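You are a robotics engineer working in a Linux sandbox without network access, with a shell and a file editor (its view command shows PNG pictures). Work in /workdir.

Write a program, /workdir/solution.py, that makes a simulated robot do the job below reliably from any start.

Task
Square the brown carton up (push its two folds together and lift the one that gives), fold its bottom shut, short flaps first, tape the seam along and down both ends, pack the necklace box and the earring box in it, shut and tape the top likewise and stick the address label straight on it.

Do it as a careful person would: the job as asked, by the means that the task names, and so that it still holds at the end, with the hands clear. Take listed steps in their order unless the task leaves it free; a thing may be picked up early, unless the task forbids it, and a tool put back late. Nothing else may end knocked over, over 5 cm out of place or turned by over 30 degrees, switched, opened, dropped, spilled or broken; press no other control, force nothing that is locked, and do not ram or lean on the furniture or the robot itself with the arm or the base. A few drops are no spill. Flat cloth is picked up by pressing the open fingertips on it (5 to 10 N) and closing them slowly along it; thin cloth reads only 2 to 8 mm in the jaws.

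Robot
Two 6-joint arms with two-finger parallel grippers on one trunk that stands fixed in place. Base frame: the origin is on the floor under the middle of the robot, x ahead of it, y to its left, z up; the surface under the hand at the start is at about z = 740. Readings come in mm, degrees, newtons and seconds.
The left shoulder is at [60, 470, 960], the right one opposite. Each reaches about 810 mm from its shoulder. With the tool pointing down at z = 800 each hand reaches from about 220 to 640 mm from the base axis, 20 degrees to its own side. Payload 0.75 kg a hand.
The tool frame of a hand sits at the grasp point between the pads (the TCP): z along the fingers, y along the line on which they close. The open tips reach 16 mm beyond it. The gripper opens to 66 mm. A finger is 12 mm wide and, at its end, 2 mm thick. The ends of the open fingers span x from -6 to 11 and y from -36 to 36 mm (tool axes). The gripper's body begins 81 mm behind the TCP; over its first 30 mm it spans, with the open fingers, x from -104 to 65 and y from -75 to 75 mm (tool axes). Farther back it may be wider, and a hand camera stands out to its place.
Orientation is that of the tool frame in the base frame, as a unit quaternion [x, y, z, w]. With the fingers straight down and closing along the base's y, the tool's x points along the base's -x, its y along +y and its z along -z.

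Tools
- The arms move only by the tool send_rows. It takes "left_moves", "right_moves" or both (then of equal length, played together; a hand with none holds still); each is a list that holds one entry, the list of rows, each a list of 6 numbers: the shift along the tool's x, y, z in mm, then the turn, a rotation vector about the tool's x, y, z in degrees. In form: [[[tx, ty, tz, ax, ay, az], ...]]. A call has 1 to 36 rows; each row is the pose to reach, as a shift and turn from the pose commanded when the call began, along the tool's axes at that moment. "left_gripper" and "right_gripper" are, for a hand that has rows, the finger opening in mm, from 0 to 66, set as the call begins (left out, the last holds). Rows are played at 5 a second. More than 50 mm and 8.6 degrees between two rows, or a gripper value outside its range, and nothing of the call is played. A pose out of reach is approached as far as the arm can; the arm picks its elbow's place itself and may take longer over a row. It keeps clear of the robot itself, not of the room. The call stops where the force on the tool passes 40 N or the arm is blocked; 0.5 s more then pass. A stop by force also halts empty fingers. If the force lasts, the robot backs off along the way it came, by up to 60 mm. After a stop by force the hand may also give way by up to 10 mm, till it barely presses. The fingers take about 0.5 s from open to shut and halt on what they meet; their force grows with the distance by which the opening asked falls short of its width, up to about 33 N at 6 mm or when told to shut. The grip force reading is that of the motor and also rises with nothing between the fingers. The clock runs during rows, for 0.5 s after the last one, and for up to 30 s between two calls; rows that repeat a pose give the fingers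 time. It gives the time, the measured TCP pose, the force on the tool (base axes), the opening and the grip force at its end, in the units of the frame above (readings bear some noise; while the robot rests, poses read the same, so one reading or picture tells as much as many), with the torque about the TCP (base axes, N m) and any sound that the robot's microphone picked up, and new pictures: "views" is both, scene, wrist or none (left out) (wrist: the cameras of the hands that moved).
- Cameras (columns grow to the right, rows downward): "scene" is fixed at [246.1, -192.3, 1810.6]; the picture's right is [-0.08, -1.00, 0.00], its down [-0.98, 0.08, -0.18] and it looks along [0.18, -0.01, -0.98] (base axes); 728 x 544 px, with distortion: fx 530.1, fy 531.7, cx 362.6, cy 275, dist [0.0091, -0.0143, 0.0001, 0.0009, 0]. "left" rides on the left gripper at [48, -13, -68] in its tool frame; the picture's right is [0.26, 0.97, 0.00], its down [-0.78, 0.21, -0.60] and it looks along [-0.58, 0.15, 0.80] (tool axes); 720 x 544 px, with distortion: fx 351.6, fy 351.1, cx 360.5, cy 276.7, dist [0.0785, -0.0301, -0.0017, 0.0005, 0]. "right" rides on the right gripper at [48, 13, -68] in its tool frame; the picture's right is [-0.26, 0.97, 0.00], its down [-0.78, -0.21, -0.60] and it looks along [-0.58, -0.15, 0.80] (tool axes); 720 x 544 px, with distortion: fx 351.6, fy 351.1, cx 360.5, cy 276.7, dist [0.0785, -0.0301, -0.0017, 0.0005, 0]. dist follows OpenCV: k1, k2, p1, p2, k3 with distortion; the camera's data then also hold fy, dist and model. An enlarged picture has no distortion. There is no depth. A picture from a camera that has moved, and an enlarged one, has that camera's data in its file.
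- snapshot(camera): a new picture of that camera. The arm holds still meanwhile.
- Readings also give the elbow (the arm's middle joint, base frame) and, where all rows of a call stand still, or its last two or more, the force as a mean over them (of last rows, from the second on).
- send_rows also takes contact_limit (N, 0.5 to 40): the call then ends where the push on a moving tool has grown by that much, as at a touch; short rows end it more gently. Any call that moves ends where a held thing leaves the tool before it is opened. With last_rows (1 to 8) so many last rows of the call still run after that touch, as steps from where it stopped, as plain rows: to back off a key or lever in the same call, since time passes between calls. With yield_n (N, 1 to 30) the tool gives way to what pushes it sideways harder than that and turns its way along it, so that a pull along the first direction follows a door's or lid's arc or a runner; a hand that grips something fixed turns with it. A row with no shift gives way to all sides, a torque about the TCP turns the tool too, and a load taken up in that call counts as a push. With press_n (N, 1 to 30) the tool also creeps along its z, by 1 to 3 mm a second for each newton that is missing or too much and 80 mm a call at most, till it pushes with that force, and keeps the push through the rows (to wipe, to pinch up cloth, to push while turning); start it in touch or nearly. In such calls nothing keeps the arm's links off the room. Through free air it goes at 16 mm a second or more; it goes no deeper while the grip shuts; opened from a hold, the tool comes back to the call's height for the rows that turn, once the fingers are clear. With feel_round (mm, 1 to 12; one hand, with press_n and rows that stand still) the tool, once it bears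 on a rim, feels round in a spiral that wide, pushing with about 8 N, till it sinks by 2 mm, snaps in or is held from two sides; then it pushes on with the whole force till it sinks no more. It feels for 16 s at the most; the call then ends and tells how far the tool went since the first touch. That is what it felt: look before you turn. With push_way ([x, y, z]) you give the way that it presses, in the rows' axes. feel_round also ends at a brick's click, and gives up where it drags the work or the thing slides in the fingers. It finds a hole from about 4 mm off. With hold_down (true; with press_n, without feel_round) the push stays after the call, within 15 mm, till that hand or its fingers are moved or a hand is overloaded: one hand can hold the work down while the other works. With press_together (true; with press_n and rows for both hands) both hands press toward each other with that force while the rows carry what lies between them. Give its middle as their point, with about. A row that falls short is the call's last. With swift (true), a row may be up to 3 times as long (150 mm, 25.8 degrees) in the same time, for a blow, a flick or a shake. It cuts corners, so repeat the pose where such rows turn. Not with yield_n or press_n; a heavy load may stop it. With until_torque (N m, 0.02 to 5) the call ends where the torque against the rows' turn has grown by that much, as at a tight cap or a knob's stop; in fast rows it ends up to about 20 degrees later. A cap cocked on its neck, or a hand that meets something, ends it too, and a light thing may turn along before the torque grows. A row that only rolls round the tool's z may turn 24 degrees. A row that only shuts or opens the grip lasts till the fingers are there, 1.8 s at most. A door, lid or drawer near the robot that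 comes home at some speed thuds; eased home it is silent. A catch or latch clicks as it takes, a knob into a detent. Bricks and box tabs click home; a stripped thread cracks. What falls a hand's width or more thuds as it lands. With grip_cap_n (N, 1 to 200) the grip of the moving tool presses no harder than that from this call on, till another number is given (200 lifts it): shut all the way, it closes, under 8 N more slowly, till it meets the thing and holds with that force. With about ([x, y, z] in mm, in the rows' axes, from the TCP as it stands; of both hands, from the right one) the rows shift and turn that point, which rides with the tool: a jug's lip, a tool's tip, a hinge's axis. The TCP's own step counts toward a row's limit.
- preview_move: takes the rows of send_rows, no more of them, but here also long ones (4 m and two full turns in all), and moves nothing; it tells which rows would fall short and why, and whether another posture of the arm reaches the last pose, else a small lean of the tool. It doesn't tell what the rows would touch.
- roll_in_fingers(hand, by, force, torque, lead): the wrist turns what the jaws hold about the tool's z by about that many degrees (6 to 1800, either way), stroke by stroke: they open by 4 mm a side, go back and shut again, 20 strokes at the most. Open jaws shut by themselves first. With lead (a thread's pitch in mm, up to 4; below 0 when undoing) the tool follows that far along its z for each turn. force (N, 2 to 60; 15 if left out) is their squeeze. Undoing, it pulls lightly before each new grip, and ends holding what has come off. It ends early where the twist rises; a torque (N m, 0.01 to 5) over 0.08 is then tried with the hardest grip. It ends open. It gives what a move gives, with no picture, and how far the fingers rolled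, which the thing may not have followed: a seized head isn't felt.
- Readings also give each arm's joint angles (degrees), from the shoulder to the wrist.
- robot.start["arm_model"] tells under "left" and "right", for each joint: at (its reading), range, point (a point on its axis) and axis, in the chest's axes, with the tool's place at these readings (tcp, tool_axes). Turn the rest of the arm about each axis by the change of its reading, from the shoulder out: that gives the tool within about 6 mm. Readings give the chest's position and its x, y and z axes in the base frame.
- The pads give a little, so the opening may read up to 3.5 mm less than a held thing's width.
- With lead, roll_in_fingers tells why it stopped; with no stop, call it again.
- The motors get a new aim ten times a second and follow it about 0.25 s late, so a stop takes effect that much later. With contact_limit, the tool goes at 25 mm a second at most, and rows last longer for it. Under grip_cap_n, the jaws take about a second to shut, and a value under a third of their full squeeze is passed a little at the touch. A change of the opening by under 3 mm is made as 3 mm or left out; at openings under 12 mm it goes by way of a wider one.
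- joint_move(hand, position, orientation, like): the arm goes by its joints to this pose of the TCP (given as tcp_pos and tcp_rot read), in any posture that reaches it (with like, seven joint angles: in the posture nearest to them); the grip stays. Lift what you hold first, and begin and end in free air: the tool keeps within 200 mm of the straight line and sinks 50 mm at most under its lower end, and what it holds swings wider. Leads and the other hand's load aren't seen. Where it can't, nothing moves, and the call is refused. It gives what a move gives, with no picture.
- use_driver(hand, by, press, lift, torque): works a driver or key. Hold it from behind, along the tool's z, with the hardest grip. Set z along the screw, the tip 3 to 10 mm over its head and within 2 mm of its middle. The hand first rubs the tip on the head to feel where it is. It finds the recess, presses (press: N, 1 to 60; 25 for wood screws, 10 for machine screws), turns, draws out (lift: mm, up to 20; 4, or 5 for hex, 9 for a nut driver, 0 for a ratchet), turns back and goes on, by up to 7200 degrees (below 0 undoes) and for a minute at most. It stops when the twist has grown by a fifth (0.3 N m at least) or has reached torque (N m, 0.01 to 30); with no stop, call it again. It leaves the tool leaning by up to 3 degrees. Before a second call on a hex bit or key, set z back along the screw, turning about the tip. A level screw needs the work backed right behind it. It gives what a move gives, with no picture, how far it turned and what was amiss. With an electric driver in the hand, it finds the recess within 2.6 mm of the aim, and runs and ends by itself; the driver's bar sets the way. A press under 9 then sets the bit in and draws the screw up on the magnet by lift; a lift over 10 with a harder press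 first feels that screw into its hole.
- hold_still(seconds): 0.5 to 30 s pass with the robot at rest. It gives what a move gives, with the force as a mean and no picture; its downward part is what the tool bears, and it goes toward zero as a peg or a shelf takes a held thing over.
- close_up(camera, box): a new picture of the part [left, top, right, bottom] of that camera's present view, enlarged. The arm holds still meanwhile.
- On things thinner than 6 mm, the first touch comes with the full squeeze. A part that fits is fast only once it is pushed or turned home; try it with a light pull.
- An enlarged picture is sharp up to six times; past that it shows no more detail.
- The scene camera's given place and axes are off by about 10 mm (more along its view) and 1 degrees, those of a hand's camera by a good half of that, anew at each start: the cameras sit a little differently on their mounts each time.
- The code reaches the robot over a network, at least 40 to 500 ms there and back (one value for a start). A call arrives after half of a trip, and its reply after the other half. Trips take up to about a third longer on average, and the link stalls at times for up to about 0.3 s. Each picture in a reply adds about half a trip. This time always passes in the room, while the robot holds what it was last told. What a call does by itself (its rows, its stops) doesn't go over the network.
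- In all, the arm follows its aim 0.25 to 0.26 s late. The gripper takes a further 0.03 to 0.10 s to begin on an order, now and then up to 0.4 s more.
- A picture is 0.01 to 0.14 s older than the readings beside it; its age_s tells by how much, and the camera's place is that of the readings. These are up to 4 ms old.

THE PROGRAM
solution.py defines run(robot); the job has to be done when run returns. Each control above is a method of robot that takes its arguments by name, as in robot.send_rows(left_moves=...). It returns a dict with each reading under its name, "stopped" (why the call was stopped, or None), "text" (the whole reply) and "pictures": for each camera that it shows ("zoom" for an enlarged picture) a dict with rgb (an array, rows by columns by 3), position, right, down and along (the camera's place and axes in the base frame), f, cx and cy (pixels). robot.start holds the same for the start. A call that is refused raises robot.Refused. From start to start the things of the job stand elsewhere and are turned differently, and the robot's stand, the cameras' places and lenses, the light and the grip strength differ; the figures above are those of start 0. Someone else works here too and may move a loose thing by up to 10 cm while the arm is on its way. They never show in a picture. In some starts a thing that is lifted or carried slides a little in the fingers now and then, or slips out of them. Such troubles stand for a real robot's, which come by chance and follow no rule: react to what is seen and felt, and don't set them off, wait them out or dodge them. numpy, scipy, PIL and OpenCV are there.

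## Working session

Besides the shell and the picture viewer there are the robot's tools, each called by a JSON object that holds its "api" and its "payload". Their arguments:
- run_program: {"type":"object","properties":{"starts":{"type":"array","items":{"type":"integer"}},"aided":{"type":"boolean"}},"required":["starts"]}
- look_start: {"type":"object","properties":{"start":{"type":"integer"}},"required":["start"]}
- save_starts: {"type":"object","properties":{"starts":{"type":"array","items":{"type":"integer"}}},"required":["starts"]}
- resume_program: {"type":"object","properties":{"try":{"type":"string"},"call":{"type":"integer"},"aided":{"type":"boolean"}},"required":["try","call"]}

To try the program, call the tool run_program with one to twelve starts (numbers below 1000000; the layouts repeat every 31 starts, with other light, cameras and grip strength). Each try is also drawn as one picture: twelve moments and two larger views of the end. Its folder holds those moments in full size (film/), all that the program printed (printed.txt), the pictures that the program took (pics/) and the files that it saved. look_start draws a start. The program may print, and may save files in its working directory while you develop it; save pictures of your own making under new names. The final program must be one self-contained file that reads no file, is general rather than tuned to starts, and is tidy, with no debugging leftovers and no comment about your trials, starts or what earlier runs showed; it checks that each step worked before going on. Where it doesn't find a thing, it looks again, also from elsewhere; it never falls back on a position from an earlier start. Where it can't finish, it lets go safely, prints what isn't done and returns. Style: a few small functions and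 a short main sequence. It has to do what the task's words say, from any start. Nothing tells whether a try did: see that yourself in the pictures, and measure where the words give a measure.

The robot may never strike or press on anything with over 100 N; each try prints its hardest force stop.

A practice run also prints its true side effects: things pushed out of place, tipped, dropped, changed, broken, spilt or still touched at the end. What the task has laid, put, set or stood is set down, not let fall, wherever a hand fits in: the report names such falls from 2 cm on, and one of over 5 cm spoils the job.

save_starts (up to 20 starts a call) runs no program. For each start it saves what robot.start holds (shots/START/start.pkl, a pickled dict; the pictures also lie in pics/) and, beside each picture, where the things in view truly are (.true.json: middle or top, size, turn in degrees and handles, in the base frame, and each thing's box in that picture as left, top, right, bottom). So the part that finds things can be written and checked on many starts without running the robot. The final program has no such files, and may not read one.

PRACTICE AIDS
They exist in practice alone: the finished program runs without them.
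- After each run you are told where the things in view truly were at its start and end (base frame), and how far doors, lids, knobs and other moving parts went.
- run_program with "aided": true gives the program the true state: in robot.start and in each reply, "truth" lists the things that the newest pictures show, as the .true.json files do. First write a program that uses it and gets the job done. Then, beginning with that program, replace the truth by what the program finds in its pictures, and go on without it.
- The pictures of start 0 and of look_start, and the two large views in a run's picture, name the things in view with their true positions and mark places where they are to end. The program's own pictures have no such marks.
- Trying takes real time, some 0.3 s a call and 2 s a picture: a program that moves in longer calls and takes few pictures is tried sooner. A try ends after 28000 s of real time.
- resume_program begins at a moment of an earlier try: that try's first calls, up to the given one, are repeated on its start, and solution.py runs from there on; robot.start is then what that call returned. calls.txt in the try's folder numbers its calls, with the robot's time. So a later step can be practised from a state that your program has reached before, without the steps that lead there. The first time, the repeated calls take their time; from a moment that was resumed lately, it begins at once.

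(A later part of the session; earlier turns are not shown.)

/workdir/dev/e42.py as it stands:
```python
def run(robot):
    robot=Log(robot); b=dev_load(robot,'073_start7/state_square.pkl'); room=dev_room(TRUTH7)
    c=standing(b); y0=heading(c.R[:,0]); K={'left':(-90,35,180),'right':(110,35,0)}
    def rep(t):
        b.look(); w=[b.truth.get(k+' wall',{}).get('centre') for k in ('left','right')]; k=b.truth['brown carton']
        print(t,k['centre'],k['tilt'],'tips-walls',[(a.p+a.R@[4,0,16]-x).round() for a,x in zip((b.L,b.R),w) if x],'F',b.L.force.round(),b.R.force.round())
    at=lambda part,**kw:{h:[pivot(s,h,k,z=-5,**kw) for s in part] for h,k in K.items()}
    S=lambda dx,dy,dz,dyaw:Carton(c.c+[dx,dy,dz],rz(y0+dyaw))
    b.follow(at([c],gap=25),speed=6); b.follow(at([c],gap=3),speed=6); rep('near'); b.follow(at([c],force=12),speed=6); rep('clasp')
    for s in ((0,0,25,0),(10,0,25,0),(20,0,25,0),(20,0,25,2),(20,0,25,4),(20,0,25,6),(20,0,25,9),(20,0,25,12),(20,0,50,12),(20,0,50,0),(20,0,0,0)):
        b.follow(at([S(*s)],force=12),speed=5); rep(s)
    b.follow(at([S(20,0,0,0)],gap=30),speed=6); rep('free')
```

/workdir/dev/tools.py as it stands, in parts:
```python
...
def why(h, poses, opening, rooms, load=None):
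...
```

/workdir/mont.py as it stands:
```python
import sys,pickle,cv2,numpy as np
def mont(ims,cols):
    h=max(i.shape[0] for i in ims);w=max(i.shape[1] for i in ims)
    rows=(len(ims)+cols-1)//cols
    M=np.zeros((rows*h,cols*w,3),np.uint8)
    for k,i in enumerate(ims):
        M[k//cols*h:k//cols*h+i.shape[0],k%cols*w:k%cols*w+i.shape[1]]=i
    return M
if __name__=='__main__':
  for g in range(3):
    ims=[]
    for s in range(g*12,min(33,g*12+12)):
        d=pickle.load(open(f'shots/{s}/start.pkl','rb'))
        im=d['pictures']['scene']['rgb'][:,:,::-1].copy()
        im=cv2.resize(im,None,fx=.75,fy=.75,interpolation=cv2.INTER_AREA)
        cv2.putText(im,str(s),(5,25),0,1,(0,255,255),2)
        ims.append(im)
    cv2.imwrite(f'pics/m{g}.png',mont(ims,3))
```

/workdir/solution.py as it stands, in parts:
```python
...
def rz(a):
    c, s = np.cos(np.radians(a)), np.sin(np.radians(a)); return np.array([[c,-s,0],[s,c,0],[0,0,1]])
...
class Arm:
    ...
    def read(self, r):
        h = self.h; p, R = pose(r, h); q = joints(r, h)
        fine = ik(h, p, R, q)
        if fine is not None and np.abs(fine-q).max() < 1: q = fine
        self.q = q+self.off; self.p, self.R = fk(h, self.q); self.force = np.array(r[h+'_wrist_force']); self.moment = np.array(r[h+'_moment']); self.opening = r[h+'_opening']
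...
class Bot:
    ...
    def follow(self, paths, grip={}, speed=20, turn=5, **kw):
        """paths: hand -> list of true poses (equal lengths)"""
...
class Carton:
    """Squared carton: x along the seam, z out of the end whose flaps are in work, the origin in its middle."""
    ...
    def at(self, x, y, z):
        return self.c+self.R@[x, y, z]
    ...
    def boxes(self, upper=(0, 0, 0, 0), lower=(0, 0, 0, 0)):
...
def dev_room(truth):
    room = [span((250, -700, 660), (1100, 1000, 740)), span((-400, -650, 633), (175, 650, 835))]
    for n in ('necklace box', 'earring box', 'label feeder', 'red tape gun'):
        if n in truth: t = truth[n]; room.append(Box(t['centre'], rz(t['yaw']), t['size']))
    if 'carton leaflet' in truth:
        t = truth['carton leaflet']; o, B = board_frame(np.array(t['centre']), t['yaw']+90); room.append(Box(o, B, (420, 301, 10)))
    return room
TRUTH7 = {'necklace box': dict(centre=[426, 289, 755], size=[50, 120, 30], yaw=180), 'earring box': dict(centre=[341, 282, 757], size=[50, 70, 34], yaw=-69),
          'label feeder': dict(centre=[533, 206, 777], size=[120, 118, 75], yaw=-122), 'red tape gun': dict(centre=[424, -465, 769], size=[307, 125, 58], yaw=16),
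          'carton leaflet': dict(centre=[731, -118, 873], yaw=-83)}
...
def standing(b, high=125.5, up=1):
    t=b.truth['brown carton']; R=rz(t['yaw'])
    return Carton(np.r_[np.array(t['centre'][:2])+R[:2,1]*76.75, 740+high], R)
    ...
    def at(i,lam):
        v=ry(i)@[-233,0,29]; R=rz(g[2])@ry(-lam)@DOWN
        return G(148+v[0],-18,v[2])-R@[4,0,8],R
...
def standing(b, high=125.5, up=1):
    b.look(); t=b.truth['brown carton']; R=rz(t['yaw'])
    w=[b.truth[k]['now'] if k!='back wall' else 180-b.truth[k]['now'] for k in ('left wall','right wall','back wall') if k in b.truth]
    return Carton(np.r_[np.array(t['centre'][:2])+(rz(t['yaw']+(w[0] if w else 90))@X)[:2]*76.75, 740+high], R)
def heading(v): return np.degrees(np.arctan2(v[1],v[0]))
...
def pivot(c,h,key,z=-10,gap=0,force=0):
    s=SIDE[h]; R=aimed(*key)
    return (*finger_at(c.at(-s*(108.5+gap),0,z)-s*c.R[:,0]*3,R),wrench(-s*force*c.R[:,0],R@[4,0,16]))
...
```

{"api": "resume_program", "payload": {"try": "073_start7", "call": 254, "aided": true}}

```text
start 7: the program ran to its end; ended at 644 s after 56 calls; force stops 0; side effects: none; picture: runs/075_start7/film.png
truly, at the start (base frame, mm): brown carton middle [415.0, -60.0, 742.0], turned -89.0 degrees; necklace box middle [366.0, 119.0, 755.0], turned -120.0 degrees; brown carton inside top [371.0, -61.0, 818.0], turned -89.0 degrees; earring box middle [341.0, 282.0, 757.0], turned -69.0 degrees; address label middle [501.0, 226.0, 815.0], turned -122.0 degrees; label feeder middle [533.0, 206.0, 777.0], turned -122.0 degrees; brown carton left bottom flap middle [330.0, -32.0, 748.0], turned to 0.0 degrees (shut 90.0, open 0.0); brown carton front bottom flap middle [327.0, -62.0, 742.0], turned to 0.0 degrees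 (shut 90.0, open 0.0); brown carton left wall middle [415.0, -30.0, 748.0], turned to 2.0 degrees (shut 90.0, open 0.0); brown carton back bottom flap middle [330.0, -212.0, 751.0], turned to 0.0 degrees (shut 90.0, open 0.0); brown carton back wall middle [419.0, -210.0, 751.0], turned to 178.0 degrees (shut 90.0, open 0.0); brown carton left top flap middle [500.0, -28.0, 748.0], turned to 0.0 degrees (shut 90.0, open 0.0); brown carton front top flap middle [504.0, -58.0, 742.0], turned to 0.0 degrees (shut 90.0, open 0.0); brown carton back top flap middle [508.0, -208.0, 751.0], turned to 0.0 degrees (shut 90.0, open 0.0); duster middle [336.0, 502.0, 760.0], its own corners [[322.0, 521.0, 741.0], [285.0, 430.0, 746.0], [390.0, 440.0, 741.0], [392.0, 612.0, 741.0]], 18% lying open
truly, at the end (base frame, mm): brown carton middle [334.0, -72.0, 866.0], turned -77.0 degrees; necklace box middle [426.0, 289.0, 755.0], turned 180.0 degrees; brown carton inside top [409.0, -54.0, 911.0], turned -77.0 degrees; earring box middle [341.0, 282.0, 757.0], turned -69.0 degrees; address label middle [501.0, 226.0, 815.0], turned -122.0 degrees; brown carton right wall middle [434.0, -162.0, 866.0], turned to 87.4 degrees (shut 90.0, open 0.0); brown carton left wall middle [386.0, 46.0, 866.0], turned to 87.4 degrees (shut 90.0, open 0.0); brown carton right bottom flap middle [427.0, -124.0, 911.0], turned to 93.5 degrees (shut 90.0, open 0.0); brown carton left bottom flap middle [393.0, 9.0, 913.0], turned to 90.5 degrees (shut 90.0, open 0.0); brown carton left top flap middle [386.0, 46.0, 782.0], turned to 1.1 degrees (shut 90.0, open 0.0); brown carton right top flap middle [434.0, -162.0, 782.0], turned to 0.0 degrees (shut 90.0, open 0.0); brown carton back bottom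 flap middle [448.0, -52.0, 917.0], turned to 90.3 degrees (shut 90.0, open 0.0); brown carton back wall middle [486.0, -44.0, 866.0], turned to 92.6 degrees (shut 90.0, open 0.0); brown carton front bottom flap middle [372.0, -63.0, 917.0], turned to 90.2 degrees (shut 90.0, open 0.0); brown carton back top flap middle [485.0, -44.0, 778.0], turned to 1.1 degrees (shut 90.0, open 0.0); brown carton front top flap middle [335.0, -72.0, 778.0], turned to 1.1 degrees (shut 90.0, open 0.0)
truly, parts that move: brown carton left bottom flap turns from 90 (shut) to 0 (open) degrees: 0 at the start, 0 to 90.6 on the way, 90.5 at the end; brown carton front bottom flap turns from 90 (shut) to 0 (open) degrees: 0 at the start, 0 to 90.2 on the way, 90.2 at the end; brown carton left wall turns from 90 (shut) to 0 (open) degrees: 2 at the start, 2 to 87.4 on the way, 87.4 at the end; brown carton back bottom flap turns from 90 (shut) to 0 (open) degrees: 0 at the start, 0 to 90.3 on the way, 90.3 at the end; brown carton back wall turns from 90 (shut) to 0 (open) degrees: 178 at the start, 92.6 to 178 on the way, 92.6 at the end; brown carton left top flap turns from 90 (shut) to 0 (open) degrees: 0 at the start, 0 to 1.1 on the way, 1.1 at the end; brown carton front top flap turns from 90 (shut) to 0 (open) degrees: 0 at the start, 0 to 1.1 on the way, 1.1 at the end; brown carton back top flap turns from 90 (shut) to 0 (open) degrees: 0 at the start, 0 to 1.1 on the way, 1.1 at the end
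clasp 12 [332.0, -64.0, 866.0] 90 tips-walls [array([ 7.,  4., -5.]), array([-3., -9., -5.])] F [-15.  21.   4.] [-12. -16.   3.]
(8, 0, 0, 0) [332.0, -65.0, 866.0] 90 tips-walls [array([15.,  5., -4.]), array([ 5., -9., -4.])] F [-15.  17.   2.] [-11. -12.   2.]
(16, 0, 0, 0) [332.0, -65.0, 866.0] 90 tips-walls [array([23.,  6., -4.]), array([13., -8., -5.])] F [-15.  18.   4.] [-13. -12.   2.]
(16, 0, 4, 0) [332.0, -65.0, 866.0] 90 tips-walls [array([23.,  6., -1.]), array([14., -8., -1.])] F [-5. 12. -8.] [ -2. -10.  -8.]
(16, 0, 8, 0) [333.0, -66.0, 866.0] 90 tips-walls [array([25.,  6.,  6.]), array([15., -8.,  4.])] F [ 2.  9. -8.] [ 1. -9. -6.]
(16, 0, 14, 0) [333.0, -66.0, 866.0] 90 tips-walls [array([25.,  6., 12.]), array([15., -8., 11.])] F [ 0.  9. -7.] [-1. -8. -7.]
(16, 0, 20, 0) [333.0, -66.0, 866.0] 90 tips-walls [array([25.,  6., 17.]), array([15., -8., 17.])] F [-3.  9. -8.] [-1. -9. -8.]
clasp 6 [333.0, -68.0, 866.0] 90 tips-walls [array([ 5.,  4., -7.]), array([ -2., -10.,  -6.])] F [-13.  15.   4.] [-10. -11.   4.]
(0, 0, 5, 0) [333.0, -68.0, 866.0] 90 tips-walls [array([ 6.,  5., -2.]), array([ -2., -10.,  -1.])] F [-3.  9. -8.] [-2. -6. -8.]
(0, 0, 12, 0) [333.0, -69.0, 866.0] 90 tips-walls [array([6., 5., 6.]), array([-2., -9.,  7.])] F [-5.  9. -8.] [ 0. -7. -8.]
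(0, 0, 20, 0) [333.0, -69.0, 866.0] 90 tips-walls [array([ 6.,  5., 13.]), array([-2., -9., 14.])] F [-3.  9. -8.] [-1. -7. -7.]
(-8, 0, 20, 0) [333.0, -68.0, 866.0] 90 tips-walls [array([-1.,  4., 15.]), array([-10., -11.,  15.])] F [13. -2. -6.] [15. -4. -4.]
clasp 20 [334.0, -73.0, 866.0] 90 tips-walls [array([ 9.,  6., -4.]), array([-1., -9., -5.])] F [-17.  27.   3.] [ -6. -20.   3.]
(0, 0, 5, 0) [334.0, -73.0, 866.0] 90 tips-walls [array([10.,  6.,  3.]), array([ 0., -8.,  2.])] F [-4. 16. -8.] [  0. -16.  -7.]
(0, 0, 12, 0) [334.0, -73.0, 866.0] 90 tips-walls [array([10.,  6., 11.]), array([ 1., -9.,  8.])] F [-3. 17. -8.] [  4. -17.  -8.]
(0, 0, 20, 0) [334.0, -73.0, 866.0] 90 tips-walls [array([10.,  6., 18.]), array([ 1., -8., 16.])] F [-2. 17. -7.] [  3. -15.  -9.]
(8, 0, 20, 0) [335.0, -73.0, 866.0] 90 tips-walls [array([15.,  7., 17.]), array([ 7., -8., 15.])] F [-17.  23.   2.] [-12. -18.   2.]
```

```bash
cd /workdir; python3 - <<'E'
s=open('dev/e42.py').read()
a=s.index("    b.follow(at([c],gap=25)")
s=s[:a]+'''    F=12
    for kl,kr in (((-126,35,180),(74,35,0)),((-100,60,180),(94,60,0)),((-86,10,180),(94,10,0))):
        c=standing(b); y0=heading(c.R[:,0]); K.update(left=kl,right=kr); print(K)
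        b.follow(at([c],gap=30),speed=10); b.follow(at([c],gap=4),speed=6); b.follow(at([c],force=F),speed=6); rep(f'clasp {F}')
        for s in ((10,0,0,0),(10,0,15,0)): b.follow(at([S(*s)],force=F),speed=5); rep(s)
        b.follow(at([S(*s[:2],0,0)],force=F),speed=5); b.follow(at([S(*s[:2],0,0)],gap=30),speed=6)
'''
open('dev/e44.py','w').write(s)
E
./mk k1 k2 k3 k4 e44; cat > /tmp/t.py <<'E'
exec(open('/workdir/solution.py').read()); exec(open('/workdir/dev/tools.py').read())
room=dev_room(TRUTH7); c=Carton((409,-58,865.5),rz(-86))
why('left',[pivot(c,'left',k,z=-5,gap=30)[:2] for k in ((-90,35,180),(-126,35,180),(-100,60,180),(-86,10,180))],0,room+c.boxes([90]*4))
why('right',[pivot(c,'right',k,z=-5,gap=30)[:2] for k in ((110,35,0),(74,35,0),(94,60,0),(94,10,0))],0,room+c.boxes([90]*4))
E
python3 /tmp/t.py
```

```text
   [399.  99. 866.] [ 31.  27. 109.  83.  45.  57.] gap 48.0 box 13 of 19
   [408.  96. 866.] [29. 43. 78. 56. 78. 60.] gap 13.0 box 4 of 19
   [401.  94. 872.] [38. 28. 92. 35. 50. 97.] gap 40.0 box 13 of 19
   [398. 100. 859.] [ 28.  38. 115. 115.  67.  25.] gap -9.0 box 2 of 19
   [ 423. -209.  873.] [  14.   31.  100.   59.   71. -128.] gap 48.0 box 7 of 19
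   [ 416. -210.  873.] [  18.   18.  126.   92.   43. -133.] gap 48.0 box 7 of 19
   [ 419. -204.  876.] [ 24.  20. 106.  38.  50. -93.] gap 40.0 box 7 of 19
   [ 420. -214.  867.] [   9.   37.  113.   89.   79. -150.] gap 50.0 box 7 of 19
```

{"api": "resume_program", "payload": {"try": "073_start7", "call": 254, "aided": true}}

```text
start 7: the program ran to its end; ended at 627 s after 34 calls; force stops 0; side effects: none; picture: runs/076_start7/film.png
truly, at the start (base frame, mm): brown carton middle [415.0, -60.0, 742.0], turned -89.0 degrees; necklace box middle [366.0, 119.0, 755.0], turned -120.0 degrees; brown carton inside top [371.0, -61.0, 818.0], turned -89.0 degrees; earring box middle [341.0, 282.0, 757.0], turned -69.0 degrees; address label middle [501.0, 226.0, 815.0], turned -122.0 degrees; label feeder middle [533.0, 206.0, 777.0], turned -122.0 degrees; brown carton left bottom flap middle [330.0, -32.0, 748.0], turned to 0.0 degrees (shut 90.0, open 0.0); brown carton front bottom flap middle [327.0, -62.0, 742.0], turned to 0.0 degrees (shut 90.0, open 0.0); brown carton left wall middle [415.0, -30.0, 748.0], turned to 2.0 degrees (shut 90.0, open 0.0); brown carton back bottom flap middle [330.0, -212.0, 751.0], turned to 0.0 degrees (shut 90.0, open 0.0); brown carton back wall middle [419.0, -210.0, 751.0], turned to 178.0 degrees (shut 90.0, open 0.0); brown carton left top flap middle [500.0, -28.0, 748.0], turned to 0.0 degrees (shut 90.0, open 0.0); brown carton front top flap middle [504.0, -58.0, 742.0], turned to 0.0 degrees (shut 90.0, open 0.0); brown carton back top flap middle [508.0, -208.0, 751.0], turned to 0.0 degrees (shut 90.0, open 0.0); duster middle [336.0, 502.0, 760.0], its own corners [[322.0, 521.0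, 741.0], [285.0, 430.0, 746.0], [390.0, 440.0, 741.0], [392.0, 612.0, 741.0]], 18% lying open
truly, at the end (base frame, mm): brown carton middle [380.0, -62.0, 866.0], turned -80.0 degrees; necklace box middle [428.0, 264.0, 755.0], turned -179.0 degrees; brown carton inside top [455.0, -49.0, 911.0], turned -80.0 degrees; earring box middle [341.0, 282.0, 757.0], turned -69.0 degrees; address label middle [501.0, 226.0, 815.0], turned -122.0 degrees; brown carton right wall middle [474.0, -157.0, 866.0], turned to 87.4 degrees (shut 90.0, open 0.0); brown carton left wall middle [438.0, 53.0, 866.0], turned to 87.4 degrees (shut 90.0, open 0.0); brown carton right bottom flap middle [469.0, -120.0, 911.0], turned to 93.5 degrees (shut 90.0, open 0.0); brown carton left top flap middle [438.0, 53.0, 782.0], turned to 1.1 degrees (shut 90.0, open 0.0); brown carton left bottom flap middle [443.0, 15.0, 913.0], turned to 90.0 degrees (shut 90.0, open 0.0); brown carton right top flap middle [474.0, -157.0, 782.0], turned to 0.0 degrees (shut 90.0, open 0.0); brown carton back bottom flap middle [494.0, -49.0, 917.0], turned to 90.3 degrees (shut 90.0, open 0.0); brown carton front bottom flap middle [417.0, -55.0, 917.0], turned to 90.2 degrees (shut 90.0, open 0.0); brown carton back wall middle [532.0, -42.0, 866.0], turned to 92.6 degrees (shut 90.0, open 0.0); label feeder middle [533.0, 206.0, 777.0], turned -122.0 degrees; brown carton back top flap middle [532.0, -42.0, 778.0], turned to 0.8 degrees (shut 90.0, open 0.0)
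truly, parts that move: brown carton left bottom flap turns from 90 (shut) to 0 (open) degrees: 0 at the start, 0 to 90.6 on the way, 90 at the end; brown carton front bottom flap turns from 90 (shut) to 0 (open) degrees: 0 at the start, 0 to 90.2 on the way, 90.2 at the end; brown carton left wall turns from 90 (shut) to 0 (open) degrees: 2 at the start, 2 to 87.4 on the way, 87.4 at the end; brown carton back bottom flap turns from 90 (shut) to 0 (open) degrees: 0 at the start, 0 to 90.3 on the way, 90.3 at the end; brown carton back wall turns from 90 (shut) to 0 (open) degrees: 178 at the start, 92.6 to 178 on the way, 92.6 at the end; brown carton left top flap turns from 90 (shut) to 0 (open) degrees: 0 at the start, 0 to 1.1 on the way, 1.1 at the end; brown carton front top flap turns from 90 (shut) to 0 (open) degrees: 0 at the start, 0 to 1.3 on the way, 1 at the end; brown carton back top flap turns from 90 (shut) to 0 (open) degrees: 0 at the start, 0 to 1.4 on the way, 0.8 at the end
{'left': (-126, 35, 180), 'right': (74, 35, 0)}
clasp 12 [344.0, -64.0, 866.0] 90 tips-walls [array([-4.,  4., -5.]), array([-14., -11.,  -5.])] F [-21.  24.   5.] [-10. -16.   4.]
(10, 0, 0, 0) [354.0, -62.0, 867.0] 90 tips-walls [array([-4.,  4., -6.]), array([-13., -10.,  -4.])] F [-21.  21.   1.] [-10. -13.   3.]
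(10, 0, 15, 0) [356.0, -62.0, 884.0] 95 tips-walls [array([-3.,  4., -5.]), array([-15., -11.,   4.])] F [-5. 14. -7.] [  2. -11.  -9.]
{'left': (-100, 60, 180), 'right': (94, 60, 0)}
clasp 12 [357.0, -66.0, 866.0] 90 tips-walls [array([ 3.,  6., -7.]), array([ -4., -11.,  -5.])] F [-13.  22.   1.] [-10. -19.   2.]
(10, 0, 0, 0) [368.0, -66.0, 867.0] 90 tips-walls [array([ 3.,  6., -8.]), array([ -4., -11.,  -6.])] F [-18.  24.  -0.] [-12. -17.  -0.]
(10, 0, 15, 0) [370.0, -67.0, 878.0] 90 tips-walls [array([ 4.,  7., -8.]), array([ -6., -12.,   1.])] F [-5. 13. -9.] [  0. -11.  -8.]
{'left': (-86, 10, 180), 'right': (94, 10, 0)}
clasp 12 [371.0, -62.0, 867.0] 90 tips-walls [array([-0.,  2., -4.]), array([ 0., -6., -7.])] F [-12.  15.   6.] [ -9. -10.   6.]
(10, 0, 0, 0) [380.0, -61.0, 867.0] 90 tips-walls [array([-0.,  2., -4.]), array([ 1., -6., -6.])] F [-13.  13.   6.] [-11.  -6.   4.]
(10, 0, 15, 0) [381.0, -61.0, 881.0] 90 tips-walls [array([ 0.,  2., -4.]), array([ 1., -6., -6.])] F [ 11.  -2. -10.] [14. -2. -9.]
```

```bash
cd /workdir; python3 - <<'E'
s=open('dev/e42.py').read()
a=s.index("    b.follow(at([c],gap=25)")
s=s[:a]+'''    F=12; sg=1
    for (ol,dl),(orr,dr) in (((-40,35),(-20,35)),((-4,35),(16,35)),((0,25),(0,25)),((0,45),(0,45)),((0,35),(0,35)),((-4,35),(16,35))):
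        c=standing(b); y0=heading(c.R[:,0]); K.update(left=(y0+ol,dl,180),right=(y0+180+orr,dr,0))
        b.follow(at([c],gap=30),speed=10); b.follow(at([c],gap=4),at([c],force=F) and {},speed=6); b.follow(at([c],force=F),speed=6)
        rep('clasp'); s=(10*sg,0,0,0); sg=-sg; b.follow(at([S(*s)],force=F),speed=5); rep((ol,dl,orr,dr))
        b.follow(at([S(*s[:2],0,0)],gap=30),speed=6)
'''
open('dev/e44.py','w').write(s)
E
./mk k1 k2 k3 k4 e44
```

```text
(no output)
```

{"api": "resume_program", "payload": {"try": "073_start7", "call": 254, "aided": true}}

```text
start 7: the program ran to its end; ended at 646 s after 49 calls; force stops 0; side effects: none; picture: runs/077_start7/film.png
truly, at the start (base frame, mm): brown carton middle [415.0, -60.0, 742.0], turned -89.0 degrees; necklace box middle [366.0, 119.0, 755.0], turned -120.0 degrees; brown carton inside top [371.0, -61.0, 818.0], turned -89.0 degrees; earring box middle [341.0, 282.0, 757.0], turned -69.0 degrees; address label middle [501.0, 226.0, 815.0], turned -122.0 degrees; label feeder middle [533.0, 206.0, 777.0], turned -122.0 degrees; brown carton left bottom flap middle [330.0, -32.0, 748.0], turned to 0.0 degrees (shut 90.0, open 0.0); brown carton front bottom flap middle [327.0, -62.0, 742.0], turned to 0.0 degrees (shut 90.0, open 0.0); brown carton left wall middle [415.0, -30.0, 748.0], turned to 2.0 degrees (shut 90.0, open 0.0); brown carton back bottom flap middle [330.0, -212.0, 751.0], turned to 0.0 degrees (shut 90.0, open 0.0); brown carton back wall middle [419.0, -210.0, 751.0], turned to 178.0 degrees (shut 90.0, open 0.0); brown carton left top flap middle [500.0, -28.0, 748.0], turned to 0.0 degrees (shut 90.0, open 0.0); brown carton front top flap middle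 [504.0, -58.0, 742.0], turned to 0.0 degrees (shut 90.0, open 0.0); brown carton back top flap middle [508.0, -208.0, 751.0], turned to 0.0 degrees (shut 90.0, open 0.0); duster middle [336.0, 502.0, 760.0], its own corners [[322.0, 521.0, 741.0], [285.0, 430.0, 746.0], [390.0, 440.0, 741.0], [392.0, 612.0, 741.0]], 18% lying open
truly, at the end (base frame, mm): brown carton middle [355.0, -75.0, 866.0], turned -67.0 degrees; necklace box middle [426.0, 289.0, 755.0], turned 180.0 degrees; brown carton inside top [426.0, -45.0, 911.0], turned -67.0 degrees; earring box middle [341.0, 282.0, 757.0], turned -69.0 degrees; address label middle [501.0, 226.0, 815.0], turned -122.0 degrees; brown carton right wall middle [469.0, -146.0, 866.0], turned to 87.4 degrees (shut 90.0, open 0.0); brown carton left wall middle [385.0, 50.0, 866.0], turned to 87.4 degrees (shut 90.0, open 0.0); brown carton right bottom flap middle [455.0, -111.0, 911.0], turned to 93.5 degrees (shut 90.0, open 0.0); brown carton left bottom flap middle [399.0, 15.0, 913.0], turned to 90.4 degrees (shut 90.0, open 0.0); brown carton left top flap middle [386.0, 50.0, 782.0], turned to 1.1 degrees (shut 90.0, open 0.0); brown carton right top flap middle [469.0, -146.0, 782.0], turned to 0.0 degrees (shut 90.0, open 0.0); brown carton back bottom flap middle [464.0, -36.0, 917.0], turned to 90.3 degrees (shut 90.0, open 0.0); brown carton front bottom flap middle [390.0, -60.0, 917.0], turned to 90.2 degrees (shut 90.0, open 0.0); brown carton back wall middle [499.0, -21.0, 866.0], turned to 92.6 degrees (shut 90.0, open 0.0); brown carton front top flap middle [356.0, -75.0, 778.0], turned to 0.8 degrees (shut 90.0, open 0.0); brown carton back top flap middle [498.0, -21.0, 778.0], turned to 1.0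 degrees (shut 90.0, open 0.0)
truly, parts that move: brown carton left bottom flap turns from 90 (shut) to 0 (open) degrees: 0 at the start, 0 to 90.6 on the way, 90.4 at the end; brown carton front bottom flap turns from 90 (shut) to 0 (open) degrees: 0 at the start, 0 to 90.2 on the way, 90.2 at the end; brown carton left wall turns from 90 (shut) to 0 (open) degrees: 2 at the start, 2 to 87.4 on the way, 87.4 at the end; brown carton back bottom flap turns from 90 (shut) to 0 (open) degrees: 0 at the start, 0 to 90.3 on the way, 90.3 at the end; brown carton back wall turns from 90 (shut) to 0 (open) degrees: 178 at the start, 92.6 to 178 on the way, 92.6 at the end; brown carton left top flap turns from 90 (shut) to 0 (open) degrees: 0 at the start, 0 to 1.1 on the way, 1.1 at the end; brown carton front top flap turns from 90 (shut) to 0 (open) degrees: 0 at the start, 0 to 1.1 on the way, 0.8 at the end; brown carton back top flap turns from 90 (shut) to 0 (open) degrees: 0 at the start, 0 to 1.2 on the way, 1 at the end
clasp [342.0, -64.0, 866.0] 90 tips-walls [array([-3.,  4., -5.]), array([-12., -11.,  -5.])] F [-19.  23.   5.] [ -8. -16.   4.]
(-40, 35, -20, 35) [353.0, -63.0, 867.0] 90 tips-walls [array([-3.,  4., -5.]), array([-12., -10.,  -4.])] F [-21.  21.   1.] [-10. -13.   3.]
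clasp [352.0, -67.0, 866.0] 90 tips-walls [array([ 5.,  6., -5.]), array([-3., -8., -4.])] F [-12.  20.   4.] [-13. -15.   4.]
(-4, 35, 16, 35) [352.0, -67.0, 866.0] 90 tips-walls [array([-4.,  4., -4.]), array([-13., -10.,  -4.])] F [12.  1. -7.] [17. -7. -6.]
clasp [352.0, -68.0, 866.0] 90 tips-walls [array([ 6.,  4., -5.]), array([-2., -8., -5.])] F [-12.  19.   5.] [ -8. -12.   4.]
(0, 25, 0, 25) [353.0, -70.0, 866.0] 90 tips-walls [array([16.,  6., -4.]), array([ 7., -7., -4.])] F [-14.  16.   5.] [-13. -11.   4.]
clasp [354.0, -74.0, 866.0] 90 tips-walls [array([ 5.,  6., -7.]), array([ -3., -10.,  -5.])] F [-15.  22.   3.] [ -8. -14.   1.]
(0, 45, 0, 45) [354.0, -72.0, 866.0] 90 tips-walls [array([-4.,  4., -6.]), array([-11., -13.,  -5.])] F [11. -1. -5.] [18. -6. -4.]
clasp [355.0, -75.0, 866.0] 90 tips-walls [array([ 5.,  6., -5.]), array([-2., -9., -6.])] F [-16.  22.   4.] [  4. -11.   1.]
(0, 35, 0, 35) [356.0, -77.0, 866.0] 90 tips-walls [array([15.,  9., -4.]), array([ 7., -7., -5.])] F [-16.  18.   4.] [-12. -13.   2.]
clasp [357.0, -81.0, 866.0] 90 tips-walls [array([ 4.,  6., -6.]), array([-2., -9., -4.])] F [-16.  20.   4.] [13. -7. -5.]
(-4, 35, 16, 35) [356.0, -78.0, 866.0] 90 tips-walls [array([-4.,  3., -3.]), array([-10., -12.,  -4.])] F [ 8. -0. -7.] [23. -5. -4.]
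```

```bash
cd /workdir && wc -l dev/*.py | tail -70 && cat mk
```

```text
    26 dev/cal1.py
    49 dev/cal2.py
    39 dev/cal3.py
   104 dev/calib.py
   151 dev/col.py
    29 dev/e1.py
    16 dev/e10.py
    18 dev/e11.py
    25 dev/e12.py
    44 dev/e13.py
    41 dev/e14.py
    19 dev/e15.py
    18 dev/e16.py
    11 dev/e17.py
    24 dev/e18.py
    16 dev/e19.py
    30 dev/e2.py
    18 dev/e20.py
    18 dev/e21.py
    10 dev/e22.py
    23 dev/e23.py
    22 dev/e24.py
    15 dev/e25.py
    17 dev/e26.py
    17 dev/e27.py
     7 dev/e28.py
    12 dev/e29.py
    30 dev/e3.py
    19 dev/e30.py
    11 dev/e31.py
    14 dev/e32.py
    21 dev/e33.py
    15 dev/e34.py
    16 dev/e35.py
    12 dev/e36.py
    12 dev/e37.py
    10 dev/e38.py
    11 dev/e39.py
    21 dev/e4.py
    10 dev/e40.py
    14 dev/e41.py
    12 dev/e42.py
    14 dev/e43.py
    14 dev/e44.py
     9 dev/e5.py
    14 dev/e6.py
    15 dev/e7.py
    18 dev/e8.py
    15 dev/e9.py
    23 dev/id.py
    23 dev/id2.py
    31 dev/k1.py
    96 dev/k2.py
    63 dev/k3.py
    85 dev/k4.py
    28 dev/lay.py
    77 dev/lib0.py
   159 dev/lib1.py
    37 dev/t_cal.py
    27 dev/tools.py
    21 dev/vis0.py
  1816 total
#!/bin/sh
cd /workdir; cat dev/lib0.py dev/vis0.py dev/lib1.py dev/calib.py dev/col.py $(for f in "$@"; do echo dev/$f.py; done) > solution.py; python3 -m py_compile solution.py
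```

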